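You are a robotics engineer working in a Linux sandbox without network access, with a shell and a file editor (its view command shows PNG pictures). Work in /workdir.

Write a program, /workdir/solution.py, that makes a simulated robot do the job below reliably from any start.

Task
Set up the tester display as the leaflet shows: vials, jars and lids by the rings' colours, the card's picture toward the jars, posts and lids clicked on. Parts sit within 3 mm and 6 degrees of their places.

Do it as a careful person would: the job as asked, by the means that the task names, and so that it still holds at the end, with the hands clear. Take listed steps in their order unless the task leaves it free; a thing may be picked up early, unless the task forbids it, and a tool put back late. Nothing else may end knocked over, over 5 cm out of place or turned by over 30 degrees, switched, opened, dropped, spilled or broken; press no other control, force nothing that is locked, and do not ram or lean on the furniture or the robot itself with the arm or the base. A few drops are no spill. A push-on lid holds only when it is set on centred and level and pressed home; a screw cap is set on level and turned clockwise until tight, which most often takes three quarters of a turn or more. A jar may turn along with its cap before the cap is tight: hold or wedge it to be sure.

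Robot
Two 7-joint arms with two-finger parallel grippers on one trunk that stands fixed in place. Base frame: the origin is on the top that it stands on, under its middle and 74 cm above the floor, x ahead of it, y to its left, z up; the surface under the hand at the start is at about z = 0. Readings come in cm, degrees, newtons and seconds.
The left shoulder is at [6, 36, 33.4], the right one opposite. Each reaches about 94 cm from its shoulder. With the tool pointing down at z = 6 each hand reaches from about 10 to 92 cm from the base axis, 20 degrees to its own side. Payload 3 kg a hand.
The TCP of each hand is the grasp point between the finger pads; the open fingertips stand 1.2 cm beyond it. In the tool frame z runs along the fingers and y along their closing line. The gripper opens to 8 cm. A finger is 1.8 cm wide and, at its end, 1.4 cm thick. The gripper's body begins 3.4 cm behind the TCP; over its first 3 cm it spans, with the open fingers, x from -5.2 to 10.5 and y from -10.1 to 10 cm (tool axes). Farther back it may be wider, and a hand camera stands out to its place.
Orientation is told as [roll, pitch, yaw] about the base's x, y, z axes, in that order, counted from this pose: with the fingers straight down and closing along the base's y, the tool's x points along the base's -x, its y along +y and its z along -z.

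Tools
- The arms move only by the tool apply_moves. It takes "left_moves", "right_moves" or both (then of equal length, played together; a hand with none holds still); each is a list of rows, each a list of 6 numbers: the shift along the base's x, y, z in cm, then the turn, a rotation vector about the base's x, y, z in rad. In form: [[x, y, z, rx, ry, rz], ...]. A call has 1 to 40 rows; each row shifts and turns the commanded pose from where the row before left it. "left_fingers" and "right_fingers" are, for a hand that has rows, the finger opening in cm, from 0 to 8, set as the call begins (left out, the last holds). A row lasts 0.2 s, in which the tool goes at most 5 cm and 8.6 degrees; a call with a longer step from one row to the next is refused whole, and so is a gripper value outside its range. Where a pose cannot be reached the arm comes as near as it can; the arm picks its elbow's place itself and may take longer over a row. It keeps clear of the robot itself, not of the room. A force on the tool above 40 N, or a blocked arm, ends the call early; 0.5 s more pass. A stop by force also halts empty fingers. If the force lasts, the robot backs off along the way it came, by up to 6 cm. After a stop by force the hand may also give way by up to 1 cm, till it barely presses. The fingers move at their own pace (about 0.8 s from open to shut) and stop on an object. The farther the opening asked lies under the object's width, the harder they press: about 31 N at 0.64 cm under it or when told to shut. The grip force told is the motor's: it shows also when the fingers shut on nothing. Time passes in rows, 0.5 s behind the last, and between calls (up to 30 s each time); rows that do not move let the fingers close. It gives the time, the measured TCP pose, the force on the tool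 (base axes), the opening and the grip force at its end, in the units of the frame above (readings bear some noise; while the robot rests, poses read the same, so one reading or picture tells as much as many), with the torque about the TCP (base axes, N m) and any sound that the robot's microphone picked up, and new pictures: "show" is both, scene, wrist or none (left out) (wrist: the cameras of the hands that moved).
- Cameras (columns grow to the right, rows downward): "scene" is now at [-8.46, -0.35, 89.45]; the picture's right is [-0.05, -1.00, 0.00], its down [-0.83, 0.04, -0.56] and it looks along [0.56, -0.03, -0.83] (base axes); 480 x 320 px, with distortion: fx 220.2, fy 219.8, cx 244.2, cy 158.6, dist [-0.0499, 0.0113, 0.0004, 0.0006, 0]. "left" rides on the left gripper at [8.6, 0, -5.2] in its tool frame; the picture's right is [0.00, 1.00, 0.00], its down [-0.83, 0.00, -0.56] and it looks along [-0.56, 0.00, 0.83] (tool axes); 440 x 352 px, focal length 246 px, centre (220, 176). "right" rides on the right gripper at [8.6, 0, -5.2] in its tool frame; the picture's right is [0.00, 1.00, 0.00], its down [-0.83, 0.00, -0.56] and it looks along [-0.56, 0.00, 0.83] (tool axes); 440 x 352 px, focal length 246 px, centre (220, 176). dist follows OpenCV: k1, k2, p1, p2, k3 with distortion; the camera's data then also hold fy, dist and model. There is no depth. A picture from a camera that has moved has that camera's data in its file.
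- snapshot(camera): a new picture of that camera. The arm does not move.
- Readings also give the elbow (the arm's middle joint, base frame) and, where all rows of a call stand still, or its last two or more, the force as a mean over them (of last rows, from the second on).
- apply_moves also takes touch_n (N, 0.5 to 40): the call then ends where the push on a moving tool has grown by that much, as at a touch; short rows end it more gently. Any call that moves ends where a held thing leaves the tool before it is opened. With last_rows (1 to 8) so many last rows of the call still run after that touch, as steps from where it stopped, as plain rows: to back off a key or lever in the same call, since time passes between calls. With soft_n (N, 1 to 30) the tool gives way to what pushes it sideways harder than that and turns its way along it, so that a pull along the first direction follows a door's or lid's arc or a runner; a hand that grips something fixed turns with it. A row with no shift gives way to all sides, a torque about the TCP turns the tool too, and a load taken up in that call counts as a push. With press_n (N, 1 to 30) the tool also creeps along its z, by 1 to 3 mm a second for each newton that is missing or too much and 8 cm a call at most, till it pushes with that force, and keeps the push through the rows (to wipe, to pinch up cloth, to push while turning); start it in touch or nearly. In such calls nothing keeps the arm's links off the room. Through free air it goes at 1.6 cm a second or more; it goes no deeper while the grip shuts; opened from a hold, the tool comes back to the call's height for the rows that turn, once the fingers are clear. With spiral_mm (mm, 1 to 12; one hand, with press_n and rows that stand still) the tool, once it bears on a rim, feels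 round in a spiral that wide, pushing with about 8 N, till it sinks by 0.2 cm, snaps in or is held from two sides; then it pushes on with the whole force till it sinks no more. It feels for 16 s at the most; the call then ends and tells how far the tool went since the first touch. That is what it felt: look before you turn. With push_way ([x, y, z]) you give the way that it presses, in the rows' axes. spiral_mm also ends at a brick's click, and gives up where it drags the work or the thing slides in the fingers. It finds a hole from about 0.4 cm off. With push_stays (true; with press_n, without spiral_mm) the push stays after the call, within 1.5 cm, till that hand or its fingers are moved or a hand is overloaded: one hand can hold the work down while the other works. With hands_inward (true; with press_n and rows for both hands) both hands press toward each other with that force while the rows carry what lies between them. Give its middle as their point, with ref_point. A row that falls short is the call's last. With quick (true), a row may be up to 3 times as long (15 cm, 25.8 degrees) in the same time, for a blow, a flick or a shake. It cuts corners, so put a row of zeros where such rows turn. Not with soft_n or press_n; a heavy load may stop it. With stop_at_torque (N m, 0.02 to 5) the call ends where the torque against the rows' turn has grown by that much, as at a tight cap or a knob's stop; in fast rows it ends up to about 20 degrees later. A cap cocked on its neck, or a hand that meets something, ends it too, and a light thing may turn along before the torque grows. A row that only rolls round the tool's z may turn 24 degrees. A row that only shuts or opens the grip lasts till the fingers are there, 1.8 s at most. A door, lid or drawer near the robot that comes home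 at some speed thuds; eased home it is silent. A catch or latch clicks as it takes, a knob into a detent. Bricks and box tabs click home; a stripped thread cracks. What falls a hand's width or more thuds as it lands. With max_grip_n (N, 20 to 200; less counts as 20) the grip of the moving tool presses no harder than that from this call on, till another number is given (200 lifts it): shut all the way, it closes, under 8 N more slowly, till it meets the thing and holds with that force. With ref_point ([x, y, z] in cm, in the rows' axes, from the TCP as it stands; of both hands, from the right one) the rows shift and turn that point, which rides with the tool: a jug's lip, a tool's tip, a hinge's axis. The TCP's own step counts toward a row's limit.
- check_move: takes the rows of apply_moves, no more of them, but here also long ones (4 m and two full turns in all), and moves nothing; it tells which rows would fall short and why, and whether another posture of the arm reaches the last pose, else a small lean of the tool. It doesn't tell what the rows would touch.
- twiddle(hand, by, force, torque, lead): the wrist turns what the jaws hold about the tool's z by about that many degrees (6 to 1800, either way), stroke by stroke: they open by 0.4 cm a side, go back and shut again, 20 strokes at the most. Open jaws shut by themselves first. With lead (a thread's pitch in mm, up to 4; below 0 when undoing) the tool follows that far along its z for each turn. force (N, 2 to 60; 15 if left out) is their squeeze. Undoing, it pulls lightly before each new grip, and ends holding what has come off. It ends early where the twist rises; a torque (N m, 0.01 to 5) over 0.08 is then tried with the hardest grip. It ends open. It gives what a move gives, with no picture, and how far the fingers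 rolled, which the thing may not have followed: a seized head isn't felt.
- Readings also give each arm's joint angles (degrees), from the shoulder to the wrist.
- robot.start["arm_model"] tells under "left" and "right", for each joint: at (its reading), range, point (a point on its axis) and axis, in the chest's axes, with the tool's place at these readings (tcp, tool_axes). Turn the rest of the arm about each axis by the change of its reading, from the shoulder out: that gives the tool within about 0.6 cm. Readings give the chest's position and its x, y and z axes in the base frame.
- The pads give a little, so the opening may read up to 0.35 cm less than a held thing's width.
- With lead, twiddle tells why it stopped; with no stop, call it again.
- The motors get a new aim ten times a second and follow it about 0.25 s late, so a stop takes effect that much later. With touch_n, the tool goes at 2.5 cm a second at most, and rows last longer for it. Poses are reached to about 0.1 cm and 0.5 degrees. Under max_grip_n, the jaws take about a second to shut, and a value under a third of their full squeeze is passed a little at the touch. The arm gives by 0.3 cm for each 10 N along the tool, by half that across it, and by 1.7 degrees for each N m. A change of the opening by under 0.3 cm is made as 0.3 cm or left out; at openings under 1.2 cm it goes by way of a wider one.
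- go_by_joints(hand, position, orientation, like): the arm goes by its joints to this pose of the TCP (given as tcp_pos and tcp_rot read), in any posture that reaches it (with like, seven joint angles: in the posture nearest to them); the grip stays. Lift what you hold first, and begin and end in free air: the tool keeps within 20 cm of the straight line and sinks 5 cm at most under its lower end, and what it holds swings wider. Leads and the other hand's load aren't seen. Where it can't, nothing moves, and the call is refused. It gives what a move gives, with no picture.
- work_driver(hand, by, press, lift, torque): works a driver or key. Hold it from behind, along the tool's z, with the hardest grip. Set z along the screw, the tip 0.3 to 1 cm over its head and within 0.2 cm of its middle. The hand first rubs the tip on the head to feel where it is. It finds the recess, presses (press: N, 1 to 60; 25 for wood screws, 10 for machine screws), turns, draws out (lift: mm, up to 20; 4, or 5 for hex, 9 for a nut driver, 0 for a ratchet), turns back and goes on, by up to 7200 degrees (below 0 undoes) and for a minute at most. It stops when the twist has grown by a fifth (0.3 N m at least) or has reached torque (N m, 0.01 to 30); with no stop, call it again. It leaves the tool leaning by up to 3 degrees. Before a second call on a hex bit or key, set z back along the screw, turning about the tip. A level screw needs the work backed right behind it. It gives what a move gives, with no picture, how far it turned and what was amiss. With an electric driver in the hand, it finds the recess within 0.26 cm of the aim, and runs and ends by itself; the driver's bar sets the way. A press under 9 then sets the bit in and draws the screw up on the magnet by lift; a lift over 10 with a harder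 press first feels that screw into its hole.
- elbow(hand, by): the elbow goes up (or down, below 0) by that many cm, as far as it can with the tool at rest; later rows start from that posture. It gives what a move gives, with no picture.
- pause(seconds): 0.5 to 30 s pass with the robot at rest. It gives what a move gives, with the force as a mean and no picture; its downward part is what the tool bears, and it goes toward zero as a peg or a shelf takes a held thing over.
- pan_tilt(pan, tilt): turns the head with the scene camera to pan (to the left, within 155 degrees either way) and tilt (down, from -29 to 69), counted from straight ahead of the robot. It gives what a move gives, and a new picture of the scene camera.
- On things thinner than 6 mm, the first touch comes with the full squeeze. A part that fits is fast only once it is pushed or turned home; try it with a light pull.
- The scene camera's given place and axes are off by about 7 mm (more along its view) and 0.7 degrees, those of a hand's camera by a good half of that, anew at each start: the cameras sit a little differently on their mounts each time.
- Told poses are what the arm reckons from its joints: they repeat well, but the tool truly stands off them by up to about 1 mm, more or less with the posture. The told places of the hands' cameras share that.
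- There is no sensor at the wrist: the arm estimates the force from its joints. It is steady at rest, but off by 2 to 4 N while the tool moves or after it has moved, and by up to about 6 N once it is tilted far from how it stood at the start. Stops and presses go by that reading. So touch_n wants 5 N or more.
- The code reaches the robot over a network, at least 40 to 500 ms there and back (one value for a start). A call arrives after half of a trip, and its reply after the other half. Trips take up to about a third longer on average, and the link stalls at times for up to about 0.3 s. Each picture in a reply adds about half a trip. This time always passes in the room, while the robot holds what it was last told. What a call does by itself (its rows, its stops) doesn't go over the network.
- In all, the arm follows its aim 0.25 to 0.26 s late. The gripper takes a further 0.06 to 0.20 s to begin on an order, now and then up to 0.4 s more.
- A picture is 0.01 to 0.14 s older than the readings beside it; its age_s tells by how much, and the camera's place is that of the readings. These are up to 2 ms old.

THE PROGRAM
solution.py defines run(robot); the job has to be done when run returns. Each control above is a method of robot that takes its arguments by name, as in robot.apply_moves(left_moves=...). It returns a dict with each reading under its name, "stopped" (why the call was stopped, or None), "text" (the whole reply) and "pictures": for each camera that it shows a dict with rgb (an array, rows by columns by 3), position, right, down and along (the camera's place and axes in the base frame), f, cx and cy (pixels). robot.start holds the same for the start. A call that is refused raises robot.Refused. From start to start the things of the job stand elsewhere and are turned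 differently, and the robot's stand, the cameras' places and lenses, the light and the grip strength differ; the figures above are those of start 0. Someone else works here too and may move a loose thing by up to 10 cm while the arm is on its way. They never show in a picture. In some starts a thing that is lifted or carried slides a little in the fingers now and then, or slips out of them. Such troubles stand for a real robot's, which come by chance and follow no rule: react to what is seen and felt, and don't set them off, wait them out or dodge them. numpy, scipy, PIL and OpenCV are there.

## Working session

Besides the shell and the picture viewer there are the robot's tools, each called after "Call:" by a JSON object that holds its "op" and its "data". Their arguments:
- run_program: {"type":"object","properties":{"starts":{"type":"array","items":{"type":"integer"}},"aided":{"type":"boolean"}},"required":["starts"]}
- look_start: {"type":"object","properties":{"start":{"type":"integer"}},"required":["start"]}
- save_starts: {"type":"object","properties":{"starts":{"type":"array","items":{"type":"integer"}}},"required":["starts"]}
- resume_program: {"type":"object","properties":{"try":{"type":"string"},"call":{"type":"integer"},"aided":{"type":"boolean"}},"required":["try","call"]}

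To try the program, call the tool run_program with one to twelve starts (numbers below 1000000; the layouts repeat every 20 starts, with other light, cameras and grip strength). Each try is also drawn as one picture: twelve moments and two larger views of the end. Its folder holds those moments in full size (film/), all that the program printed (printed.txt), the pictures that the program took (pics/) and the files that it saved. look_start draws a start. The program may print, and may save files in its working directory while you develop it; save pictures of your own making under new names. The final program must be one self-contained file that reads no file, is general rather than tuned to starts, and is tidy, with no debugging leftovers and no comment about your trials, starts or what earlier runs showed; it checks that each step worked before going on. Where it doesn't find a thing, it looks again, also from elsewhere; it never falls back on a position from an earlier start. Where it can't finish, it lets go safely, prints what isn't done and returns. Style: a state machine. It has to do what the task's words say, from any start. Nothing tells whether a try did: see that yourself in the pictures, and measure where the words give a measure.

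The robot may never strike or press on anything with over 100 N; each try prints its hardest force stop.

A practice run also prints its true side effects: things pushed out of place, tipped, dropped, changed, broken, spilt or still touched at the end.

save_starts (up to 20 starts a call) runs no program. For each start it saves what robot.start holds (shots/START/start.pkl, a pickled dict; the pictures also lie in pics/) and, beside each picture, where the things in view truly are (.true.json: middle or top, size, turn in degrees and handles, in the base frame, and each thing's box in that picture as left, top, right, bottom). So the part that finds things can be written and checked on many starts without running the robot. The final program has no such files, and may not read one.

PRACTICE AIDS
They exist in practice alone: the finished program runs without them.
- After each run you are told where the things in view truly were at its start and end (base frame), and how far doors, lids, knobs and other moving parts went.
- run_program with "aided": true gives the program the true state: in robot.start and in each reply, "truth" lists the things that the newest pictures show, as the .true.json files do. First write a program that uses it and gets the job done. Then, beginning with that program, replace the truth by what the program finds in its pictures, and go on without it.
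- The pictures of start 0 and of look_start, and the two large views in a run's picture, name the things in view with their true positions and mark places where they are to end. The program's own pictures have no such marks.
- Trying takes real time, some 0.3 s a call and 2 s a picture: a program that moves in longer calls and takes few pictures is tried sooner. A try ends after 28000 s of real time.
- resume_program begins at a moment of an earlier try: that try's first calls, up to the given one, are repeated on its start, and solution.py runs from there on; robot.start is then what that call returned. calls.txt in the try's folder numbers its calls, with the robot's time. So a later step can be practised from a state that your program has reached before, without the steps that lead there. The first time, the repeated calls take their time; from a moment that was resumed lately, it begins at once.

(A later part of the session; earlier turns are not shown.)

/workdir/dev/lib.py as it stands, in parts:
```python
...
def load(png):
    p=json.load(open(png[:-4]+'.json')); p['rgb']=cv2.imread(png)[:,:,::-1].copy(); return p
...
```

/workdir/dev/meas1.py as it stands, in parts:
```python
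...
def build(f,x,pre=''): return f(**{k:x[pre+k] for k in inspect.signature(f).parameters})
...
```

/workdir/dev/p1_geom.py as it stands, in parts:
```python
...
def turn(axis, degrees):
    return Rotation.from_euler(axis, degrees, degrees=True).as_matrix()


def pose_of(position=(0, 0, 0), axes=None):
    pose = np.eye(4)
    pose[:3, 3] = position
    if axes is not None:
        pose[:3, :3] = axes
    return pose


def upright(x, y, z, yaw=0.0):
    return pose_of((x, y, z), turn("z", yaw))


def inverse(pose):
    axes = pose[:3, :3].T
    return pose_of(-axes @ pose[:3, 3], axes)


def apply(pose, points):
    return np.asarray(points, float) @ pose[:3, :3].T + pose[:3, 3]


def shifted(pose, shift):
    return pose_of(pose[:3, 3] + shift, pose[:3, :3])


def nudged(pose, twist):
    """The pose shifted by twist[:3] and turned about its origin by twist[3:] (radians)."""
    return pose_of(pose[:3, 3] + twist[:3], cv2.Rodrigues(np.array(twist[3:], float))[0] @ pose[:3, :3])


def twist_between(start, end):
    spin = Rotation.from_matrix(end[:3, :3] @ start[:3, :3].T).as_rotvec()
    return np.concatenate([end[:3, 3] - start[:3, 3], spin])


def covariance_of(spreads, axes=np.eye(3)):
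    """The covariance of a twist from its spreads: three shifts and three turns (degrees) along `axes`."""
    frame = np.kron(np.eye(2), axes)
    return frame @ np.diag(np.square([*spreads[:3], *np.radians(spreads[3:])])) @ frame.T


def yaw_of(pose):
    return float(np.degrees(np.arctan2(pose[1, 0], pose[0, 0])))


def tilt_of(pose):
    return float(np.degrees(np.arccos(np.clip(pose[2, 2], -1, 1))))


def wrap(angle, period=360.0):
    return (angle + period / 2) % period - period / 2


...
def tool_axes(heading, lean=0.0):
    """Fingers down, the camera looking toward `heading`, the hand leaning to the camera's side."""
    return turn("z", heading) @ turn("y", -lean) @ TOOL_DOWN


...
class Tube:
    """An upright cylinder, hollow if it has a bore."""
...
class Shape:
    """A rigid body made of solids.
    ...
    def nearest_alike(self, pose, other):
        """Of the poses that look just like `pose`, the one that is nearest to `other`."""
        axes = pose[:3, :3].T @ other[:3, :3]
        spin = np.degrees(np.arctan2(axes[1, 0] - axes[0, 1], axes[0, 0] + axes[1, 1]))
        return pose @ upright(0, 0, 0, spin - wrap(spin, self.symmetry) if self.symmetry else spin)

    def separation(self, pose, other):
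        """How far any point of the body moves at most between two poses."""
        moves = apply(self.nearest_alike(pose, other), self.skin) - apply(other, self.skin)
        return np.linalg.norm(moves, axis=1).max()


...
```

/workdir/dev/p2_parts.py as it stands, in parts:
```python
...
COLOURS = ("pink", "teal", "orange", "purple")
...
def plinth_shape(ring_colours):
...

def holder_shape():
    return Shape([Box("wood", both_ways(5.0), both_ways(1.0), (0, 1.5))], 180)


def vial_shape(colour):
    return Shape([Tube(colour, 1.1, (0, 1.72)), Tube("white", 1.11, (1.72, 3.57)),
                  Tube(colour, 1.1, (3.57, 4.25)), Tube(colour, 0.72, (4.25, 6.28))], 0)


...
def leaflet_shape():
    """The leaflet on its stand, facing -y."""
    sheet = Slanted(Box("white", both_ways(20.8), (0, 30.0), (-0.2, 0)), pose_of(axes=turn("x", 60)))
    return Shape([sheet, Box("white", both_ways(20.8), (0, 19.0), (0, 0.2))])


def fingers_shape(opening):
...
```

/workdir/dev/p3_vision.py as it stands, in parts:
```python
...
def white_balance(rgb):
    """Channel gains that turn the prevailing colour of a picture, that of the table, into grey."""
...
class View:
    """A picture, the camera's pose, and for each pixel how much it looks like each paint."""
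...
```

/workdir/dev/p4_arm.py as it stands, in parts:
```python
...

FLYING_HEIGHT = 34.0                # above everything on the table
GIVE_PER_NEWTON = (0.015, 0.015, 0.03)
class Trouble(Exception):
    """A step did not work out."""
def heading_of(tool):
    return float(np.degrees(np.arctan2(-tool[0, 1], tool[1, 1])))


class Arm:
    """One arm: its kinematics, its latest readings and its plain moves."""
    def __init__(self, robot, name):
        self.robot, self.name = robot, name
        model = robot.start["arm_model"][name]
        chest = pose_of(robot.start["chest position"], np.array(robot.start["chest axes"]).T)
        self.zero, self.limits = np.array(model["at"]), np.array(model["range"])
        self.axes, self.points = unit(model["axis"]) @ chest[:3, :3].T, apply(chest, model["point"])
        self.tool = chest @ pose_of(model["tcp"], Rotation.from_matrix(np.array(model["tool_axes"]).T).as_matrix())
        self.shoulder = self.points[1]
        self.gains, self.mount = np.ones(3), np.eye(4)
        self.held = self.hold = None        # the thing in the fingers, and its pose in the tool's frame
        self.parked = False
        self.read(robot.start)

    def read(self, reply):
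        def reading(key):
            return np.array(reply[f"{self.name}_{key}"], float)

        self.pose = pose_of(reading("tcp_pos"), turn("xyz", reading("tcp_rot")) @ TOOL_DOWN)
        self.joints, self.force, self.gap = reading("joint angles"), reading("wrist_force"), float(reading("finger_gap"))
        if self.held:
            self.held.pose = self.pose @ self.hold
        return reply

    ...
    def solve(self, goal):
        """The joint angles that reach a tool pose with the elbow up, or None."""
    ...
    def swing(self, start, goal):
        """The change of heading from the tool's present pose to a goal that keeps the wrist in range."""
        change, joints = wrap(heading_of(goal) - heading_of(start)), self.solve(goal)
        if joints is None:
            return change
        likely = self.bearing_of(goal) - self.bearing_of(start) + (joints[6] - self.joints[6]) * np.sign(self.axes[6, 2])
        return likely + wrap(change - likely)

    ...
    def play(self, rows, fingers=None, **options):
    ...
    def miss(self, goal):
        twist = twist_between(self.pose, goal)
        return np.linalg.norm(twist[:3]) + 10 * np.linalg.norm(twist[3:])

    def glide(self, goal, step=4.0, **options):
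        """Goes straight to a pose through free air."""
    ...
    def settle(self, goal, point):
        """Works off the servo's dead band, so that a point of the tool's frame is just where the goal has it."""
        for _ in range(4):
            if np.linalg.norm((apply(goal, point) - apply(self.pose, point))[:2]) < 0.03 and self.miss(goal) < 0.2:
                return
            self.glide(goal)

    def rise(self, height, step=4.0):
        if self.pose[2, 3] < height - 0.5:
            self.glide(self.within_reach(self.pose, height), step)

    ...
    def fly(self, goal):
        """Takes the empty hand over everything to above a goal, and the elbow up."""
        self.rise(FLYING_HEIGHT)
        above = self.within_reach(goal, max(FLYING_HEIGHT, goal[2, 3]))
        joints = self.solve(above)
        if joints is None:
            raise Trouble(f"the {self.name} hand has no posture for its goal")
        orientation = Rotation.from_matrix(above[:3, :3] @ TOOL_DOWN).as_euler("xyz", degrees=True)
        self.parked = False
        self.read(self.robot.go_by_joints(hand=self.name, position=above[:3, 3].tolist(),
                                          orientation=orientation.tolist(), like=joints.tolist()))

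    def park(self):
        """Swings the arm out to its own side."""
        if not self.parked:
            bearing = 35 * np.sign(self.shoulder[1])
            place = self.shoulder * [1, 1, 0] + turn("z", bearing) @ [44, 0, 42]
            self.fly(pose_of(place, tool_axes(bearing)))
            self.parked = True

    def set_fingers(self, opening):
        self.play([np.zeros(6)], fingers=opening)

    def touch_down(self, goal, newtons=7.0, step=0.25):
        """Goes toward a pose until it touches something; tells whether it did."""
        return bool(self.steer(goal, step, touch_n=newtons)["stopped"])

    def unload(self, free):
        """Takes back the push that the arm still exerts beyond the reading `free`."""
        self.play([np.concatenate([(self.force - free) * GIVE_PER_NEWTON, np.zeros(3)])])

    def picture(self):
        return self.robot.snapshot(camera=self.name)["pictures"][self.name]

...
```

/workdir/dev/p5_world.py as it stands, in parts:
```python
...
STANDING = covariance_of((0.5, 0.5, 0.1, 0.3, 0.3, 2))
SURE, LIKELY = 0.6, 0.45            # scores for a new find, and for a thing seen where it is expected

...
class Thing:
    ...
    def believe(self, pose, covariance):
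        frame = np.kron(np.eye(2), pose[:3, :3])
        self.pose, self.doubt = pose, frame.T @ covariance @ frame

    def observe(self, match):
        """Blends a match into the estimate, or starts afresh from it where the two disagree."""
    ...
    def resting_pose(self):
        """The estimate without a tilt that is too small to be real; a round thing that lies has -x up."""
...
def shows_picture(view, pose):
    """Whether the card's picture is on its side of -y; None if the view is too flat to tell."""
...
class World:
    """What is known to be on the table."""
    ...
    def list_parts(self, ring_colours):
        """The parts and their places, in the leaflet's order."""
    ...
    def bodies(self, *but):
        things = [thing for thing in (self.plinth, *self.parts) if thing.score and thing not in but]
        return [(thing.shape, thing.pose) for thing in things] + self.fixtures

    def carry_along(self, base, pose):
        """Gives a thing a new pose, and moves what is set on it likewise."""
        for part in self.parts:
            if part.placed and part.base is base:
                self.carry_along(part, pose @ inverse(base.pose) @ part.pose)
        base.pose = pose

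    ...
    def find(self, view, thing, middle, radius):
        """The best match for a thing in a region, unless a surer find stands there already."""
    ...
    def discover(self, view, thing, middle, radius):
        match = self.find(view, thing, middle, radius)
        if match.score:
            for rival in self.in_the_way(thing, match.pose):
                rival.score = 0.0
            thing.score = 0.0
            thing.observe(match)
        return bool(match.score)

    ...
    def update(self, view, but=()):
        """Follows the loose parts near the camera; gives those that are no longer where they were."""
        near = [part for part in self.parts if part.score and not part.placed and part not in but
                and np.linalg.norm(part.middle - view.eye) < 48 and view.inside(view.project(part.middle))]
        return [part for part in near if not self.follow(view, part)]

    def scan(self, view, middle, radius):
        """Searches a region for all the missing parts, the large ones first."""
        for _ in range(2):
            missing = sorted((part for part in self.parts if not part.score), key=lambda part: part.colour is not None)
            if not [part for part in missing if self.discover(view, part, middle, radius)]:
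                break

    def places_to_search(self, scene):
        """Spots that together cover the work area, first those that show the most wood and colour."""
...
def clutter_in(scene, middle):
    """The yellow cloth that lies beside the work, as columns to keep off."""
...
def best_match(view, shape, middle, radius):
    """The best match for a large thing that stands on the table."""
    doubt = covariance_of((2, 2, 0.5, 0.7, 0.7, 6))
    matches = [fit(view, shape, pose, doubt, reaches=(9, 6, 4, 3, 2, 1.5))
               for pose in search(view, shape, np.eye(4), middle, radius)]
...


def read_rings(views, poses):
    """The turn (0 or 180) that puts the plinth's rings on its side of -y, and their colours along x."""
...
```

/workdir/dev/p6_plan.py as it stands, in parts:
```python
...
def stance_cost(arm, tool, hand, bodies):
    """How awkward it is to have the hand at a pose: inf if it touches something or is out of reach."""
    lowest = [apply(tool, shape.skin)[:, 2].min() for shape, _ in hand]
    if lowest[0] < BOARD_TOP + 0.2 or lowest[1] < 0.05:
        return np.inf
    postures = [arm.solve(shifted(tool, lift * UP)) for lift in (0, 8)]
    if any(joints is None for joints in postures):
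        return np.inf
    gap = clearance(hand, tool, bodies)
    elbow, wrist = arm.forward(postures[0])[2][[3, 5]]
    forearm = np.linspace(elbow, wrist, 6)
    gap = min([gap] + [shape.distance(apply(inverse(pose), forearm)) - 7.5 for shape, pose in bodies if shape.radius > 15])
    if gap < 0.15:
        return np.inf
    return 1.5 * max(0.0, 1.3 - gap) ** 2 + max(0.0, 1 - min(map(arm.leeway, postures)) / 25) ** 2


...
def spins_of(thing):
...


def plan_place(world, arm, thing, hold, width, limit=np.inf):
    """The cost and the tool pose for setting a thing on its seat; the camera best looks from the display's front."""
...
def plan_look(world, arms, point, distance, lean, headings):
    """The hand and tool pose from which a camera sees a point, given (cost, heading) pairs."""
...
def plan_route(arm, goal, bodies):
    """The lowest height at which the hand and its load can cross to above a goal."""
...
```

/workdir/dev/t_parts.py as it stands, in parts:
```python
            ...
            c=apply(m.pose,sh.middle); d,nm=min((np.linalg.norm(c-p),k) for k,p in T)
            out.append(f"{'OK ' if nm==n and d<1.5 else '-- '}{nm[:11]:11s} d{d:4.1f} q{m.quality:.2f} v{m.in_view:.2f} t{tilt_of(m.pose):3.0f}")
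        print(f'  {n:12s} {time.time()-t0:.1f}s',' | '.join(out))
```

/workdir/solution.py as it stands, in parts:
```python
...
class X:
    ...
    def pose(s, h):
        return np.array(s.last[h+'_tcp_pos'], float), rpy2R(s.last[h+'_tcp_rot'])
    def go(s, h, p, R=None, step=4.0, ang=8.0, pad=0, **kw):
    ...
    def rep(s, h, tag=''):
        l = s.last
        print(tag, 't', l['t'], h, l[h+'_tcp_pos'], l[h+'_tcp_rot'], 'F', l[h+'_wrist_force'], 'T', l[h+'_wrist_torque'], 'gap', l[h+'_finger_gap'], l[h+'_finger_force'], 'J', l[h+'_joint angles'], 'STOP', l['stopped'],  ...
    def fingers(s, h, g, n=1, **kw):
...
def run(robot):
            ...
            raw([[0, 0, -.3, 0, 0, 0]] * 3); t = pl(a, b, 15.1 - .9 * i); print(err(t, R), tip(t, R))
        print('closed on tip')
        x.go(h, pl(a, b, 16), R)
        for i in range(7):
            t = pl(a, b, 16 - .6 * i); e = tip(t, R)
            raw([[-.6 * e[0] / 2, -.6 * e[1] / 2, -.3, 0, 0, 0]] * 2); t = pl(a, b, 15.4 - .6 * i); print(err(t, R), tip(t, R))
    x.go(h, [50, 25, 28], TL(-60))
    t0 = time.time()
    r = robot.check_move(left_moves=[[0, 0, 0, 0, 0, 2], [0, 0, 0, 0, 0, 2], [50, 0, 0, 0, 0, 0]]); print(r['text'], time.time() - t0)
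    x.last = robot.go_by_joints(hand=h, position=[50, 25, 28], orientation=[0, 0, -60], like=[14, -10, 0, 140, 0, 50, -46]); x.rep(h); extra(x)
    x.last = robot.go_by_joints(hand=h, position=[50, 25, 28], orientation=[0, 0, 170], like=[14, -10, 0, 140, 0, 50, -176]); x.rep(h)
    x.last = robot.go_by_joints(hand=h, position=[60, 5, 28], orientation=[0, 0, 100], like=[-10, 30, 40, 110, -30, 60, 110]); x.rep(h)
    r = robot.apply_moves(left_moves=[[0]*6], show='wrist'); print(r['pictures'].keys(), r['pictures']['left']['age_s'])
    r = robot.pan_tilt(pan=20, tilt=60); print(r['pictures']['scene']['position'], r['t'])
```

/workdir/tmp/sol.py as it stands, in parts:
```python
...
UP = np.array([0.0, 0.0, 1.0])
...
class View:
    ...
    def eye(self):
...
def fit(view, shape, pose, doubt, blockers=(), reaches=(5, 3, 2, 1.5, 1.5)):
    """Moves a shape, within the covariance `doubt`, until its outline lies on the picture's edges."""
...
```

```bash
cd /workdir; cat > dev/p7_job.py <<'E'


# -------------------------------------------------------------------------------------- job

ORDER = ("post", "riser", "card", "vial", "jar", "lid")
MOST_TRIES = 8                      # troubles with one part before it is given up
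HOVER = 1.0                         # a held part is measured this far above its seat's rim
STILL = np.zeros((1, 6))


class Job:
    """The state machine: each state is a method that returns the next one."""

    def __init__(self, robot):
        self.robot = robot
        self.arms = [Arm(robot, name) for name in ("left", "right")]
        self.arm = self.world = self.part = self.plan = self.goal = self.free = None
        self.setbacks = self.misses = self.inspections = 0
        self.ready = False

    def run(self):
        state = self.survey_table
        while state:
            try:
                state = state()
            except (Trouble, self.robot.Refused) as trouble:
                print(f"{state.__name__} ({self.part or 'table'}): {trouble}")
                self.setbacks += 1
                state = self.recover if self.setbacks < 60 else self.finish if state != self.finish else None

    # Helpers

    def use(self, arm):
        for other in self.arms:
            if other is not arm:
                other.park()
        self.arm = arm

    def scene_view(self):
        self.use(None)
        picture = self.robot.snapshot(camera="scene")["pictures"]["scene"]
        rgb = np.asarray(picture["rgb"])
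        return View(picture, white_balance(rgb[len(rgb) // 3:, rgb.shape[1] // 4:-rgb.shape[1] // 4]))

    def go_to_look(self, point, distance, lean, headings, arms=None):
        """Brings a hand's camera to where it sees a point; tells whether any can get there."""
        choice = plan_look(self.world, arms or self.arms, point, distance, lean, headings)
        if choice:
            self.use(choice[0])
            self.arm.fly(choice[1])
            self.arm.glide(choice[1], fingers=8)
        return bool(choice)

    def check_hold(self):
        if abs(self.arm.gap - self.plan.grip.width) > min(0.45, 0.7 * self.plan.grip.width):
            raise Trouble(f"it is not in the fingers, which stand {self.arm.gap:.2f} cm apart")

    def locate_base(self, view, base):
        """Measures the plinth afresh in a view, and then whatever stands between it and a seat."""
        if base is not self.world.plinth:
            self.locate_base(view, base.base)
        match = self.world.match(view, base, STANDING if base is self.world.plinth else SEATED)
        if match.quality > LIKELY:
            self.world.carry_along(base, match.pose)
        elif base is self.world.plinth:
            match = self.world.find(view, base, base.middle, 12.0)
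            if not match.score:
                raise Trouble("the plinth is not seen where it stood")
            self.world.carry_along(base, match.pose)

    def locate_held(self, view):
        """Measures how the part sits in the fingers, in which it may have slid or swung."""
        arm, part = self.arm, self.part
        doubt = covariance_of((0.3, 0.1, 0.4, 0.6, 4, 0.6), arm.pose[:3, :3])
        others = self.world.bodies(part)
        match = fit(view, part.shape, part.pose, doubt, others)
        if match.quality < SURE:
            starts = [arm.pose @ pose_of((x, 0, z), turn("y", swing)) @ arm.hold
                      for x in (0, -0.4, 0.4) for z in (0, 0.4, 0.9) for swing in (0, -10, 10)]
            match = max((fit(view, part.shape, pose, doubt, others, (10, 6, 4, 2, 1.5)) for pose in starts),
                        key=lambda match: match.quality)
        if match.quality > LIKELY:
            part.observe(match)
            arm.hold = inverse(arm.pose) @ part.pose

    def seat_of(self, part):
        seat = part.base.pose @ part.seat
        return seat if part.kind == "card" else part.shape.nearest_alike(seat, part.pose)

    def height_over_seat(self):
        return self.part.pose[2, 3] - self.seat_of(self.part)[2, 3]

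    def cross_to(self, goal):
        """Takes the hand and its load up, over and down to a pose."""
        arm = self.arm
        height = plan_route(arm, goal, self.world.bodies(arm.held))
        for pose in (shifted(arm.pose, (height - arm.pose[2, 3]) * UP), shifted(goal, (height - goal[2, 3]) * UP), goal):
            if arm.miss(pose) > 0.3:
                arm.glide(pose, step=3.0)
                self.check_hold()

    def let_go(self):
        arm = self.arm
        arm.set_fingers(self.plan.grip.width + RELEASE_PLAY)
        top = apply(arm.held.pose, arm.held.shape.skin)[:, 2].max()
        arm.held = None
        arm.rise(top + 2.5, step=1.5)

    # Getting ready

    def survey_table(self):
        """Finds the plinth and what is in the way, with the head's camera."""
        plinth, leaflet = plinth_shape(COLOURS).cue, leaflet_shape()
        for pan, tilt in ((None, None), (0, 56), (20, 52), (-20, 52), (0, 66)):
            if pan is not None:
                self.robot.pan_tilt(pan=pan, tilt=tilt)
            scene = self.scene_view()
            found, stand = best_match(scene, plinth, (45, 0), 45), best_match(scene, leaflet, (25, 0), 45)
            if min(found.score, stand.score) > 0.72:
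                break
        if found.score < SURE:
            raise Trouble("the plinth is not in sight")
        fixtures = [(Shape([Tube("white", 11.0, (0, 15)), Tube("white", 8.5, (15, 42))]), upright(*arm.shoulder[:2], 0))
                    for arm in self.arms]
        fixtures += clutter_in(scene, found.pose[:2, 3]) + [(leaflet, stand.pose)] * (stand.score > SURE)
        self.world = World(fixtures)
        self.world.plinth.pose, self.world.plinth.score = found.pose, found.score
        return self.calibrate_cameras

    def calibrate_cameras(self):
        """Each hand looks at the plinth from several sides: that gives its camera's true place and the rings' colours."""
        world, plinth = self.world, self.world.plinth
        for arm in self.arms:
            pictures = []
            for heading, distance, lean in ((0, 34, -12), (110, 26, 0), (-125, 28, -25), (-40, 20, 8)):
                headings = [(abs(off) / 40, heading + off) for off in range(-60, 61, 20)]
                if self.go_to_look(plinth.middle, distance, lean, headings, [arm]):
                    pictures.append((arm.picture(), arm.pose))
            if len(pictures) < 3:
                continue
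            arm.gains = white_balance(np.hstack([picture["rgb"] for picture, _ in pictures]))
            views = [arm.view(picture) for picture, _ in pictures]
            for view, (_, pose) in zip(views, pictures):
                view.blockers = [(fingers_shape(8), pose)]
            matches = [best_match(view, plinth.shape.cue, plinth.middle, 12.0) for view in views]
            seen = [(view, plinth.shape.cue.nearest_alike(match.pose, plinth.pose))
                    for view, match in zip(views, matches) if match.score > LIKELY]
            if len(seen) < 2:
                raise Trouble(f"the {arm.name} camera does not see the plinth")
            views, poses = zip(*seen)
            if not world.parts:
                flip, colours = read_rings(views, poses)
                poses = [pose @ upright(0, 0, 0, flip) for pose in poses]
                plinth.shape = plinth_shape(colours)
                world.list_parts(colours)
            matches = [fit(view, plinth.shape, pose, covariance_of((1, 1, 1, 1.5, 1.5, 3))) for view, pose in zip(views, poses)]
            arm.mount, plinth.pose = calibrate(views, matches)
        if not world.parts:
            raise Trouble("no hand gets a look at the plinth")
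        self.ready = True
        return self.find_parts

    def find_parts(self):
        """Looks for the missing parts: where they were last seen, then all over the work area."""
        world = self.world

        def spots():
            yield from [part.middle * [1, 1, 0] for part in world.parts if not part.score and part.pose is not None]
            yield from world.places_to_search(self.scene_view())

        for count, spot in enumerate(spots()):
            wanted = 50 * (count + self.setbacks)
            headings = [(abs(wrap(heading - wanted)) / 180, heading) for heading in range(-180, 180, 30)]
            if self.go_to_look(spot, 38, -18, headings):
                view = self.arm.view()
                world.update(view)
                world.scan(view, spot, 27.0)
            if all(part.score for part in world.parts if part.tries < MOST_TRIES):
                break
        for part in world.parts:
            part.tries += 0 if part.score else MOST_TRIES // 2
        return self.choose_part

    # One part

    def choose_part(self):
        """The next part in the leaflet's order; of equals one that lies, else the easiest."""
        world = self.world
        due = [part for part in world.parts if not part.placed and part.tries < MOST_TRIES
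               and (part.base is world.plinth or part.base.placed)]
        if not due:
            return self.inspect_display
        due = [part for part in due if part.kind == due[0].kind]
        self.part = due[0]
        if not all(part.score for part in due):
            return self.find_parts
        plans = [(plan_transfer(world, self.arms, part), part) for part in due]
        plans = [(plan.cost - 100 * (tilt_of(part.pose) > 45), index) for index, (plan, part) in enumerate(plans) if plan]
        self.part, self.misses = due[min(plans)[1] if plans else 0], 0
        return self.size_up if self.part.kind in ("riser", "card") or not plans else self.approach

    def size_up(self):
        """Looks at a long part from its side, which shows both ends and where the card's picture is."""
        part, world = self.part, self.world
        headings = [(abs(off) / 30 + 0.3 * (side == (90 if part.tries % 2 else -90)), yaw_of(part.pose) + side + off)
                    for side in (90, -90) for off in range(-45, 46, 15)]
        if not self.go_to_look(part.middle, 27, 0 if part.kind == "card" else -15, headings):
            raise Trouble("no hand gets a look at it")
        view = self.arm.view()
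        world.update(view, but=[part])
        if not world.discover(view, part, part.middle, 12.0):
            part.score = 0.0
            raise Trouble("it is not where it was")
        if part.kind == "card":
            facing = shows_picture(view, part.pose)
            if facing is None:
                raise Trouble("its faces are not in view")
            part.pose = part.pose @ upright(0, 0, 0, 0 if facing else 180)
        return self.approach

    def approach(self):
        """Comes down over the part in two stages, looking at each, and follows it if it has been moved."""
        part, world = self.part, self.world
        for stage, above in enumerate((10.0, 2.2, 2.2, 2.2)):
            self.plan = plan_transfer(world, [self.arm] if stage else self.arms, part)
            if self.plan is None:
                raise Trouble("no grip is free and in reach")
            self.use(self.plan.arm)
            arm, expected = self.arm, part.pose
            top = apply(part.pose, part.shape.skin)[:, 2].max()
            pose = shifted(self.plan.pick, (top + above - self.plan.pick[2, 3]) * UP)
            if not stage:
                arm.fly(pose)
            elif arm.miss(shifted(pose, (arm.pose[2, 3] - pose[2, 3]) * UP)) > 2.0:
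                height = plan_route(arm, pose, world.bodies())
                arm.glide(shifted(arm.pose, (height - arm.pose[2, 3]) * UP))
                arm.glide(shifted(pose, (height - pose[2, 3]) * UP))
            arm.glide(pose, fingers=self.plan.grip.width + PICK_PLAY if stage else 8)
            gone = world.update(arm.view())
            if part in gone or not part.score:
                part.score = 0.0
                raise Trouble("it is not where it was")
            shift = part.shape.separation(expected, part.pose)
            if shift > 2.5 and part.kind in ("riser", "card"):
                raise Trouble("it has been moved")
            if stage and shift < 0.4:
                return self.grasp
        raise Trouble("it does not stay in place")

    def grasp(self):
        arm, part, grip = self.arm, self.part, self.plan.grip
        rest = part.resting_pose()
        pick = min((rest @ upright(0, 0, 0, spin) @ grip.pose for spin in range(0, 360, 1 if len(spins_of(part)) > 2 else 180)),
                   key=arm.miss)
        arm.glide(shifted(pick, (arm.pose[2, 3] - 0.7 - pick[2, 3]) * UP))
        if arm.touch_down(pick, newtons=9, step=0.5) and arm.pose[2, 3] > pick[2, 3] + 0.5:
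            raise Trouble("the fingers met something on the way down")
        arm.settle(shifted(pick, max(0.0, arm.pose[2, 3] - pick[2, 3] - 0.1) * UP), np.zeros(3))
        arm.set_fingers(0)
        self.check_hold()
        # The pads centre the part and square it up; its place along them stays as it was seen.
        nominal = inverse(grip.pose)
        off = twist_between(inverse(pick) @ part.shape.nearest_alike(rest, pick @ nominal),
                            inverse(arm.pose) @ part.shape.nearest_alike(rest, arm.pose @ nominal))
        arm.held, arm.hold = part, nudged(inverse(pick) @ part.shape.nearest_alike(rest, pick @ nominal), off * [1, 0, 1, 0, 1, 0])
        part.believe(arm.pose @ arm.hold, covariance_of((0.06, 0.08, 0.06, 0.4, 0.8, 0.4), arm.pose[:3, :3]))
        self.plan.pick = arm.pose
        arm.glide(shifted(arm.pose, 3.0 * UP), step=1.0)
        self.check_hold()
        return self.carry

    def carry(self):
        arm, part = self.arm, self.part
        place = plan_place(self.world, arm, part, arm.hold, self.plan.grip.width)[1]
        if place is None:
            return self.put_back
        self.cross_to(shifted(place, (SINKS[part.kind] + HOVER) * UP))
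        return self.align

    def align(self):
        """Measures the held part and its seat in one picture, and brings the one over the other."""
        arm, part = self.arm, self.part
        for _ in range(4):
            view = arm.view()
            self.locate_held(view)
            self.locate_base(view, part.base)
            self.goal = self.seat_of(part) @ inverse(arm.hold)
            hover = shifted(self.goal, (SINKS[part.kind] + HOVER) * UP)
            if arm.miss(hover) < 0.5:
                return self.insert
            self.cross_to(hover)
        raise Trouble("it cannot be brought over its seat")

    def insert(self):
        """Lowers the part until it touches, and tells by the depth whether it went in."""
        arm, sink = self.arm, SINKS[self.part.kind]
        above = shifted(self.goal, (sink + 0.25) * UP)
        arm.glide(above)
        arm.settle(above, arm.hold[:3, 3])
        self.check_hold()
        self.free, arm.heard = arm.force, []
        arm.touch_down(shifted(self.goal, -0.25 * UP), step=0.2)
        if self.height_over_seat() > 0.6 * sink and self.misses:
            arm.play(STILL, press_n=10, spiral_mm=3, push_way=[0, 0, -1])
        self.check_hold()
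        if self.height_over_seat() < 0.6 * sink:
            return self.press if self.part.kind in CLICKS else self.release
        self.misses += 1
        raise Trouble("it stands on the rim of its seat")

    def press(self):
        """Presses a post or lid home until it clicks."""
        arm = self.arm
        for newtons in (18, 29):
            if not arm.heard:
                arm.play(STILL.repeat(10, axis=0), press_n=newtons, push_way=[0, 0, -1])
        if not arm.heard:
            arm.unload(self.free)
            raise Trouble("it does not click")
        return self.release

    def release(self):
        self.arm.unload(self.free)
        self.part.placed = True
        self.let_go()
        return self.verify

    def verify(self):
        """Checks in a picture that the part sits where it should."""
        arm, part = self.arm, self.part
        arm.rise(arm.pose[2, 3] + 5)
        view = arm.view()
        self.locate_base(view, part.base)
        if part.kind == "riser":
            part.pose = part.shape.nearest_alike(part.pose, part.base.pose)
        match = self.world.match(view, part, covariance_of((0.3, 0.3, 0.15, 2, 2, 3)))
        seat = self.seat_of(part)
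        if match.quality > LIKELY and not out_of_place(part, match.pose, seat):
            part.pose = upright(*match.pose[:2, 3], seat[2, 3], yaw_of(match.pose))
            print(f"{part}: set")
            return self.choose_part
        part.placed, part.pose, part.score = False, match.pose, match.score * (match.quality > LIKELY)
        raise Trouble("it does not sit in its place")

    # When something goes wrong, and the end

    def recover(self):
        """Goes on with a part that is still held; otherwise clears the hand and begins the step anew."""
        if not self.ready:
            return self.survey_table if self.setbacks < 4 else self.finish
        arm, part = self.arm, self.part
        if part:
            part.tries += 1
        if arm and arm.held:
            arm.play(STILL)
            if abs(arm.gap - self.plan.grip.width) < min(0.45, 0.7 * self.plan.grip.width):
                if part.tries > MOST_TRIES + 2:
                    self.let_go()
                    return self.choose_part
                arm.glide(shifted(arm.pose, 1.5 * UP), step=1.0)
                return self.carry if part.tries < MOST_TRIES else self.put_back
            arm.held, part.score = None, 0.0
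        if arm and not arm.parked:
            arm.set_fingers(max(arm.gap, self.plan.grip.width if self.plan else 0) + RELEASE_PLAY)
            arm.rise(FLYING_HEIGHT, step=2.0)
        return self.choose_part

    def put_back(self):
        """Sets the held part down where it was taken from."""
        arm = self.arm
        self.part.tries += 1
        self.cross_to(shifted(self.plan.pick, 2.5 * UP))
        self.free = arm.force
        arm.touch_down(shifted(self.plan.pick, -0.3 * UP))
        arm.unload(self.free)
        self.let_go()
        return self.choose_part

    def inspect_display(self):
        """Looks the finished display over from both front corners."""
        self.part = None
        return self.finish

    def finish(self):
        if self.arm and self.arm.held:
            self.put_back()
        self.use(None)
        undone = [str(part) for part in self.world.parts if not part.placed] if self.ready else ["everything"]
        print(f"Not done: {', '.join(undone)}" if undone else "The display is set up.")


def out_of_place(part, pose, seat):
    twist = twist_between(part.shape.nearest_alike(seat, pose), pose)
    return np.linalg.norm(twist[:2]) > 0.3 or abs(twist[2]) > 0.3 or np.degrees(np.linalg.norm(twist[3:])) > 5


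def run(robot):
    Job(robot).run()
E
python3 - <<'E'
s=open('/workdir/dev/p5_world.py').read()
s=s.replace("SURE, LIKELY =","SEATED = covariance_of((0.15, 0.15, 0.04, 0.3, 0.3, 1))\nSURE, LIKELY =")
s=s.replace('''            thing.score = 0.0
            thing.observe(match)''','''            if thing.pose is not None:
                match.pose = thing.shape.nearest_alike(match.pose, thing.pose)
            thing.score = 0.0
            thing.observe(match)''')
open('/workdir/dev/p5_world.py','w').write(s)
s=open('/workdir/dev/p4_arm.py').read()
s=s.replace("        self.parked = False\n        self.read(robot.start)","        self.parked, self.heard = False, []\n        self.read(robot.start)")
s=s.replace('''        if self.held:
            self.held.pose''','''        if reply.get("heard"):
            self.heard.append(reply["heard"])
        if self.held:
            self.held.pose''')
open('/workdir/dev/p4_arm.py','w').write(s)
s=open('/workdir/dev/p2_parts.py').read()
a=s.index('def holder_shape'); b=s.index('def vial_shape')
s=s[:a]+s[b:]
open('/workdir/dev/p2_parts.py','w').write(s)
E
cat > dev/tail.py <<'E'


# ---- development instrumentation (not part of the final program)
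import pickle as _pickle, time as _time, os as _os, traceback as _tb, sys as _sys
np.set_printoptions(precision=2, suppress=True, linewidth=220)
_LOG = open('log.txt', 'w'); _T0 = _time.time(); _REC = []; _PIC = [0]; _CALL = [0]; _SIMT = [0.0]
def _log(*a):
    print(f'[{_CALL[0]:3d} {_SIMT[0]:5.0f}s r{_time.time()-_T0:4.0f}]', *a, file=_LOG, flush=True)
def _ps(p):
    return f'({p[0,3]:.2f},{p[1,3]:.2f},{p[2,3]:.2f}) y{yaw_of(p):.1f} t{tilt_of(p):.1f}'
class _Proxy:
    def __init__(s, r): s._r = r; s.start = r.start; s.Refused = r.Refused
    def __getattr__(s, name):
        f = getattr(s._r, name)
        def call(**k):
            rep = f(**k); _CALL[0] += 1
            if rep.get('t') is not None: _SIMT[0] = rep['t']
            h = k.get('hand') or ('left' if 'left_moves' in k else 'right' if 'right_moves' in k else None)
            if h:
                o = {a: b for a, b in k.items() if 'moves' not in a and a not in ('hand', 'position', 'orientation', 'like')}
                n = len(k.get(h + '_moves', []))
                _log('   ', name[:5], h[0], n, o or '', rep[h+'_tcp_pos'], rep[h+'_tcp_rot'], 'F', rep[h+'_wrist_force'], 'g', rep[h+'_finger_gap'], 'J', [round(a) for a in rep[h+'_joint angles']], 'ez', rep[h+'_elbow'][2],
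                     'STOP ' + str(rep['stopped']) if rep['stopped'] else '', 'HEARD ' + str(rep['heard']) if rep.get('heard') else '')
                if 'out of reach' in rep['text'] or 'spiral_mm' in k: _log('      TEXT', rep['text'][:600].replace('\n', ' | '))
            for c, p in (rep.get('pictures') or {}).items():
                _PIC[0] += 1; p['n'] = _PIC[0]; _log('    pic', _PIC[0], c)
            return rep
        return call
_view_init = View.__init__
def _vi(self, picture, gains, mount=None):
    _view_init(self, picture, gains, mount); self.n = picture.get('n'); self.gains = gains; self.mount = mount
View.__init__ = _vi
def _wrap(cls, name, after):
    f = getattr(cls, name)
    def g(self, *a, **k):
        r = f(self, *a, **k); after(self, r, *a, **k); return r
    g.__name__ = name; setattr(cls, name, g)
_JOB = [None]
def _rec(kind, view, thing, m):
    j = _JOB[0]
    _REC.append(dict(kind=kind, n=view.n, cam=j.arm.name if j.arm else None, gains=view.gains, mount=view.mount, thing=str(thing), pose=m.pose, q=m.quality, v=m.in_view, tool=j.arm.pose if j.arm else None, gap=j.arm.gap if j.arm else None, state=j.state_name,
                     target=thing is j.part, others=[(str(t), t.pose) for t in (j.world.plinth, *j.world.parts) if t.score and t is not thing]))
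def _am(self, m, view, thing, *a, **k):
    _rec('match', view, thing, m)
    if thing is _JOB[0].part or thing.placed or thing is self.plinth or (m.in_view >= .4 and m.quality < .55):
        _log('  match', view.n, thing, f'q{m.quality:.2f} v{m.in_view:.2f}', _ps(m.pose), 'd', twist_between(thing.pose, m.pose)[:3])
_wrap(World, 'match', _am)
def _af(self, m, view, thing, *a, **k):
    _rec('find', view, thing, m); _log('  find', view.n, thing, f'q{m.quality:.2f} v{m.in_view:.2f}', _ps(m.pose) if m.score else '')
_wrap(World, 'find', _af)
def _ao(self, r, m):
    j = _JOB[0]
    if j.arm and j.arm.held is self:
        f = np.kron(np.eye(2), j.arm.pose[:3, :3].T); sc = np.array([1, 1, 1, 57.3, 57.3, 57.3]); p0 = j.arm.pose @ j.arm.hold
        _log('  held', self, f'q{m.quality:.2f} v{m.in_view:.2f}', 'meas', f @ twist_between(p0, m.pose) * sc, 'sd', np.sqrt(np.diag(f @ m.covariance @ f.T)) * sc, 'used', f @ twist_between(p0, self.pose) * sc)
        class V: n = _PIC[0]; gains = j.arm.gains; mount = j.arm.mount
        _rec('held', V, self, m)
_wrap(Thing, 'observe', _ao)
_calibrate = calibrate
def calibrate(views, matches):
    mount, pose = _calibrate(views, matches)
    _log('  calib', mount[:3, 3], np.degrees(Rotation.from_matrix(mount[:3, :3]).as_rotvec()), _ps(pose), [round(m.quality, 2) for m in matches], views[0].gains)
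    for v, m in zip(views, matches): _log('     res', twist_between(m.pose, v.pose @ inverse(v.told @ mount) @ pose) * [1, 1, 1, 57.3, 57.3, 57.3])
    return mount, pose
_plan_transfer = plan_transfer
def plan_transfer(world, arms, thing, *a, **k):
    t = _time.time(); p = _plan_transfer(world, arms, thing, *a, **k)
    _log('  plan', thing, _ps(thing.pose), p and (p.arm.name, tuple(vars(p.grip).values()), round(heading_of(p.pick)), round(heading_of(p.place)), round(p.cost, 2)), f'{_time.time()-t:.1f}s')
    return p
_STATES = [n for n in 'survey_table calibrate_cameras find_parts choose_part size_up approach grasp carry align insert press release verify recover put_back inspect_display finish set_aside'.split() if hasattr(Job, n)]
class _Stop(BaseException): pass
def _state(name):
    f = getattr(Job, name)
    def g(self):
        self.state_name = name
        extra = f'h{self.height_over_seat():.2f} off {(self.part.pose[:2,3]-self.seat_of(self.part)[:2,3])}' if name in ('press', 'release', 'verify') or (name == 'recover' and self.arm and self.arm.held) else ''
        _log('==', name, self.part, extra)
        if name in ('choose_part', 'recover', 'carry', 'find_parts'):
            r = self.robot; self.robot = None
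            for a in self.arms: a.robot = None
            _save(self, name)
            self.robot = r
            for a in self.arms: a.robot = r
        if _STOP(self, name): raise _Stop()
        try: return f(self)
        except Trouble as e:
            _log('!! TROUBLE', name, self.part, e); raise
    g.__name__ = name; setattr(Job, name, g)
class _P(_pickle.Pickler):
    def persistent_id(self, o):
        if isinstance(o, type) and o.__name__ in globals() and globals()[o.__name__] is o: return o.__name__
        if isinstance(o, dict) and o and isinstance(next(iter(o.values())), Outline): return 'dict'
class _U(_pickle.Unpickler):
    def persistent_load(self, k): return {} if k == 'dict' else globals()[k]
def _save(job, name):
    if name != 'carry':
        with open(f'state_{_CALL[0]:04d}.pkl', 'wb') as f: _P(f).dump((job, name, _CALL[0], _PIC[0]))
for _n in _STATES: _state(_n)
_STOP = lambda job, name: False
_RESUME = None
def run(robot):
    r = _Proxy(robot)
    try:
        if _RESUME:
            job, name, _CALL[0], _ = _U(open(_RESUME, 'rb')).load(); job.robot = r
            for a in job.arms: a.robot = r
            for t in job.world.parts:
                mk = globals()[t.kind + '_shape']; t.shape = mk(t.colour) if t.colour else mk()
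            job.survey_table = getattr(job, name)
        else:
            job = Job(r)
        _JOB[0] = job; job.run()
    except _Stop: print('stopped early')
    except Exception: _tb.print_exc(file=_LOG); _tb.print_exc(file=_sys.stdout)
    finally:
        j = _JOB[0]
        if j and j.world:
            for t in (j.world.plinth, *j.world.parts): _log('END', t, t.placed, round(t.score, 2), t.pose is not None and (t.middle, _ps(t.pose)))
        _pickle.dump(_REC, open('rec.pkl', 'wb')); _LOG.flush()
        print(f'calls {_CALL[0]} pics {_PIC[0]} sim {_SIMT[0]:.0f}s real {_time.time()-_T0:.0f}s')
E
cat > dev/build.sh <<'E'
#!/bin/bash
# usage: build.sh [final] [extra python line]
cd /workdir
if [ "$1" = final ]; then cat dev/p[0-9]_*.py > solution.py; else cat dev/p[0-9]_*.py dev/tail.py > solution.py; echo "$1" >> solution.py; fi
python3 -m pyflakes solution.py 2>/dev/null | head; python3 -c "import ast;ast.parse(open('solution.py').read())"; wc -l solution.py
E
chmod +x dev/build.sh; dev/build.sh "_STOP = lambda job, name: name == 'choose_part'"
cat > /tmp/t.py <<'E'
import sys; sys.path.insert(0,'dev')
from lib import *
class R: start=pickle.load(open('shots/0/start.pkl','rb'))
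for n in ('left','right'):
    a=Arm(R,n); t=time.time()
    print(a.solve(a.pose),a.joints,time.time()-t)
    for h in (0,90,180,-90):
        for l in (0,-40,48):
            print(h,l,a.solve(pose_of((55,0,8),tool_axes(h,l))), a.swing(a.pose,pose_of((55,0,8),tool_axes(h,l))))
E
python3 /tmp/t.py
```

```text
1684 solution.py
[  2.01   0.81   0.   130.29  -0.    48.89   2.02] [  1.2   0.8   0.8 130.2  -0.1  49.    2. ] 0.0011265277862548828
0 0 [ 36.3   31.8    0.   114.22  -0.    33.97  36.3 ] 7.105427357601002e-15
0 -40 [30.12 51.22  0.   77.67 18.84 87.22 23.02] 1.0658141036401503e-14
0 48 None 0.0
90 0 None 90.0
90 -40 [ 32.54  30.88   0.   118.57  80.13  33.32  51.56] 89.99999999999999
90 48 None 90.0
180 0 [  36.28   31.81    0.    114.2    -0.     33.98 -143.71] -180.0
180 -40 [ 36.11  30.22   0.   119.62 -99.48  22.61 -50.6 ] -180.0
180 48 [  28.84   57.9     0.     67.23   21.23   98.46 -156.52] -180.0
-90 0 [ 36.29  31.8    0.   114.22  -0.    33.97 -53.71] -89.99999999999997
-90 -40 [ 44.48  46.64   0.    86.83 -27.91  78.44 -31.9 ] -90.0
-90 48 [  30.09   31.71    0.    118.52   89.22   40.01 -138.09] -89.99999999999997
[ 18.29  10.41   0.   113.37   0.    56.22  18.19] [ 12.7  10.5   5.8 113.4  -1.3  56.3  19.1] 0.000675201416015625
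0 0 [ 36.31  31.79   0.   114.23   0.    33.97  36.3 ] -0.10000000000000497
0 -40 [30.13 51.24  0.   77.66 18.85 87.23 23.01] -0.0999999999999801
0 48 None -0.09999999999999432
90 0 [ 36.3   31.78   0.   114.24   0.    33.96 -53.71] 89.89999999999996
90 -40 [ 44.49  46.64   0.    86.83 -27.9   78.45 -31.9 ] 89.89999999999999
90 48 [  30.1    31.69    0.    118.55   89.24   40.02 -138.11] 89.89999999999998
180 0 [  36.29   31.8     0.    114.22    0.     33.97 -143.72] 179.89999999999998
180 -40 [ 36.13  30.2    0.   119.64 -99.48  22.62 -50.59] 179.89999999999998
180 48 [  28.84   57.91    0.     67.23   21.24   98.46 -156.53] 179.89999999999998
-90 0 None -90.09999999999998
-90 -40 [ 32.55  30.87   0.   118.59  80.15  33.32  51.53] -90.09999999999998
-90 48 None -90.09999999999998
```

Call:
{"op": "run_program", "data": {"starts": [0,16,18]}}

```text
start 0: the program ran to its end; ended at 7 s after 5 calls; force stops 0; side effects: none; picture: runs/010_start0/film.png
truly, at the start (base frame, cm): display plinth middle [55.2, -2.2, 1.3], turned -70.0 degrees; display riser middle [48.0, -27.7, 2.6], turned 134.0 degrees; header card middle [36.2, -32.5, 4.8], turned 90.0 degrees; pink serum vial middle [67.5, -27.8, 3.2], turned 174.0 degrees; pink cream jar middle [68.4, 22.5, 1.6], turned -172.0 degrees; teal serum vial middle [58.1, -44.6, 3.8], turned -179.0 degrees; teal cream jar middle [61.7, 28.4, 2.2], turned -111.0 degrees; orange serum vial middle [67.3, -22.2, 1.1], turned 96.0 degrees; orange cream jar middle [52.0, 20.5, 2.2], turned 90.0 degrees; purple serum vial middle [67.0, -34.3, 3.2], turned -44.0 degrees; purple cream jar middle [52.0, 27.7, 2.2], turned 90.0 degrees; card post middle [41.0, 35.5, 4.6], turned 90.0 degrees;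 card post middle [52.0, 35.5, 4.6], turned 90.0 degrees; pink jar lid middle [38.0, 27.7, 1.3], turned 90.0 degrees; teal jar lid middle [38.0, 20.5, 1.3], turned 90.0 degrees; orange jar lid middle [45.0, 27.7, 1.3], turned 90.0 degrees
truly, at the end (base frame, cm): display plinth middle [55.2, -2.2, 1.3], turned -70.0 degrees; display riser middle [48.0, -27.7, 2.6], turned 134.0 degrees; header card middle [36.2, -32.5, 4.8], turned 90.0 degrees; pink serum vial middle [67.5, -27.8, 3.2], turned 174.0 degrees; pink cream jar middle [68.4, 22.5, 1.6], turned -172.0 degrees; teal serum vial middle [58.1, -44.6, 3.8], turned -179.0 degrees; teal cream jar middle [61.7, 28.4, 2.2], turned -111.0 degrees; orange serum vial middle [67.3, -22.2, 1.1], turned 96.0 degrees; orange cream jar middle [52.0, 20.5, 2.2], turned 90.0 degrees; purple serum vial middle [67.0, -34.3, 3.2], turned -44.0 degrees; purple cream jar middle [52.0, 27.7, 2.2], turned 90.0 degrees; card post middle [41.0, 35.5, 4.6], turned 90.0 degrees; card post middle [52.0, 35.5, 4.6], turned 90.0 degrees; pink jar lid middle [38.0, 27.7, 1.3], turned 90.0 degrees; teal jar lid middle [38.0, 20.5, 1.3], turned 90.0 degrees; orange jar lid middle [45.0, 27.7, 1.3], turned 90.0 degrees
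Traceback (most recent call last):
  File "solution.py", line 1675, in run
    _JOB[0] = job; job.run()
                   ~~~~~~~^^
  File "solution.py", line 1190, in run
    state = state()
  File "solution.py", line 1648, in g
    try: return f(self)
                ~^^^^^^
  File "solution.py", line 1290, in survey_table
    fixtures += clutter_in(scene, found.pose[:2, 3]) + [(leaflet, stand.pose)] * (stand.score > SURE)
                                                       ~~~~~~~~~~~~~~~~~~~~~~~~^~~~~~~~~~~~~~~~~~~~~~
TypeError: can't multiply sequence by non-int of type 'numpy.bool'
calls 5 pics 1 sim 7s real 7s

start 16: the program ran to its end; ended at 8 s after 5 calls; force stops 0; side effects: none; picture: runs/010_start16/film.png
truly, at the start (base frame, cm): display plinth middle [51.3, -2.7, 1.3], turned 171.0 degrees; display riser middle [66.5, -33.7, 2.3], turned 97.0 degrees; header card middle [36.2, -32.5, 4.8], turned 90.0 degrees; pink serum vial middle [56.3, -31.5, 3.8], turned 82.0 degrees; pink cream jar middle [67.5, 23.9, 1.6], turned 57.0 degrees; teal serum vial middle [48.5, -36.9, 3.8], turned 176.0 degrees; teal cream jar middle [59.0, 25.9, 2.2], turned 91.0 degrees; orange serum vial middle [55.0, -27.1, 3.8], turned 113.0 degrees; orange cream jar middle [52.1, 18.6, 2.2], turned 91.0 degrees; purple serum vial middle [58.0, -35.3, 3.8], turned 90.0 degrees; purple cream jar middle [52.0, 25.8, 2.2], turned 91.0 degrees; card post middle [40.9, 33.4, 4.6], turned 91.0 degrees; card post middle [51.9, 33.6, 4.6], turned 91.0 degrees; pink jar lid middle [38.0, 25.6, 1.3], turned 91.0 degrees; teal jar lid middle [38.1, 18.4, 1.3], turned 91.0 degrees; orange jar lid middle [45.0, 25.7, 1.3], turned 91.0 degrees
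truly, at the end (base frame, cm): display plinth middle [51.3, -2.7, 1.3], turned 171.0 degrees; display riser middle [66.5, -33.7, 2.3], turned 97.0 degrees; header card middle [36.2, -32.5, 4.8], turned 90.0 degrees; pink serum vial middle [56.3, -31.5, 3.8], turned 82.0 degrees; pink cream jar middle [67.5, 23.9, 1.6], turned 57.0 degrees; teal serum vial middle [48.5, -36.9, 3.8], turned 176.0 degrees; teal cream jar middle [59.0, 25.9, 2.2], turned 91.0 degrees; orange serum vial middle [55.0, -27.1, 3.8], turned 113.0 degrees; orange cream jar middle [52.1, 18.6, 2.2], turned 91.0 degrees; purple serum vial middle [58.0, -35.3, 3.8], turned 90.0 degrees; purple cream jar middle [52.0, 25.8, 2.2], turned 91.0 degrees; card post middle [40.9, 33.4, 4.6], turned 91.0 degrees; card post middle [51.9, 33.6, 4.6], turned 91.0 degrees; pink jar lid middle [38.0, 25.6, 1.3], turned 91.0 degrees; teal jar lid middle [38.1, 18.4, 1.3], turned 91.0 degrees; orange jar lid middle [45.0, 25.7, 1.3], turned 91.0 degrees
Traceback (most recent call last):
  File "solution.py", line 1675, in run
    _JOB[0] = job; job.run()
                   ~~~~~~~^^
  File "solution.py", line 1190, in run
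    state = state()
  File "solution.py", line 1648, in g
    try: return f(self)
                ~^^^^^^
  File "solution.py", line 1290, in survey_table
    fixtures += clutter_in(scene, found.pose[:2, 3]) + [(leaflet, stand.pose)] * (stand.score > SURE)
                                                       ~~~~~~~~~~~~~~~~~~~~~~~~^~~~~~~~~~~~~~~~~~~~~~
TypeError: can't multiply sequence by non-int of type 'numpy.bool'
calls 5 pics 1 sim 8s real 8s

start 18: the program ran to its end; ended at 7 s after 5 calls; force stops 0; side effects: none; picture: runs/010_start18/film.png
truly, at the start (base frame, cm): display plinth middle [47.1, 5.9, 1.3], turned -48.0 degrees; display riser middle [58.6, -18.2, 2.6], turned 111.0 degrees; header card middle [55.7, -32.7, 4.8], turned 135.0 degrees; pink serum vial middle [70.0, -14.6, 3.8], turned 102.0 degrees; pink cream jar middle [34.8, 23.2, 2.2], turned 122.0 degrees; teal serum vial middle [83.1, -19.6, 3.2], turned 59.0 degrees; teal cream jar middle [33.8, 34.6, 1.6], turned -66.0 degrees; orange serum vial middle [64.8, -10.3, 3.8], turned 155.0 degrees; orange cream jar middle [29.3, 15.9, 2.2], turned 135.0 degrees; purple serum vial middle [81.0, -14.7, 3.2], turned 34.0 degrees; purple cream jar middle [22.4, 20.7, 2.2], turned 40.0 degrees; card post middle [11.0, 18.7, 4.6], turned 135.0 degrees; card post middle [18.7, 26.5, 4.6], turned 135.0 degrees; pink jar lid middle [14.4, 11.1, 1.3], turned 135.0 degrees; teal jar lid middle [19.4, 6.0, 1.3], turned 135.0 degrees; orange jar lid middle [19.3, 16.1, 1.3], turned 135.0 degrees
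truly, at the end (base frame, cm): display plinth middle [47.1, 5.9, 1.3], turned -48.0 degrees; display riser middle [58.6, -18.2, 2.6], turned 111.0 degrees; header card middle [55.7, -32.7, 4.8], turned 135.0 degrees; pink serum vial middle [70.0, -14.6, 3.8], turned 102.0 degrees; pink cream jar middle [34.8, 23.2, 2.2], turned 122.0 degrees; teal serum vial middle [83.1, -19.6, 3.2], turned 59.0 degrees; teal cream jar middle [33.8, 34.6, 1.6], turned -66.0 degrees; orange serum vial middle [64.8, -10.3, 3.8], turned 155.0 degrees; orange cream jar middle [29.3, 15.9, 2.2], turned 135.0 degrees; purple serum vial middle [81.0, -14.7, 3.2], turned 34.0 degrees; purple cream jar middle [22.4, 20.7, 2.2], turned 40.0 degrees; card post middle [11.0, 18.7, 4.6], turned 135.0 degrees; card post middle [18.7, 26.5, 4.6], turned 135.0 degrees; pink jar lid middle [14.4, 11.1, 1.3], turned 135.0 degrees; teal jar lid middle [19.4, 6.0, 1.3], turned 135.0 degrees; orange jar lid middle [19.3, 16.1, 1.3], turned 135.0 degrees
Traceback (most recent call last):
  File "solution.py", line 1675, in run
    _JOB[0] = job; job.run()
                   ~~~~~~~^^
  File "solution.py", line 1190, in run
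    state = state()
  File "solution.py", line 1648, in g
    try: return f(self)
                ~^^^^^^
  File "solution.py", line 1290, in survey_table
    fixtures += clutter_in(scene, found.pose[:2, 3]) + [(leaflet, stand.pose)] * (stand.score > SURE)
                                                       ~~~~~~~~~~~~~~~~~~~~~~~~^~~~~~~~~~~~~~~~~~~~~~
TypeError: can't multiply sequence by non-int of type 'numpy.bool'
calls 5 pics 1 sim 6s real 8s
```

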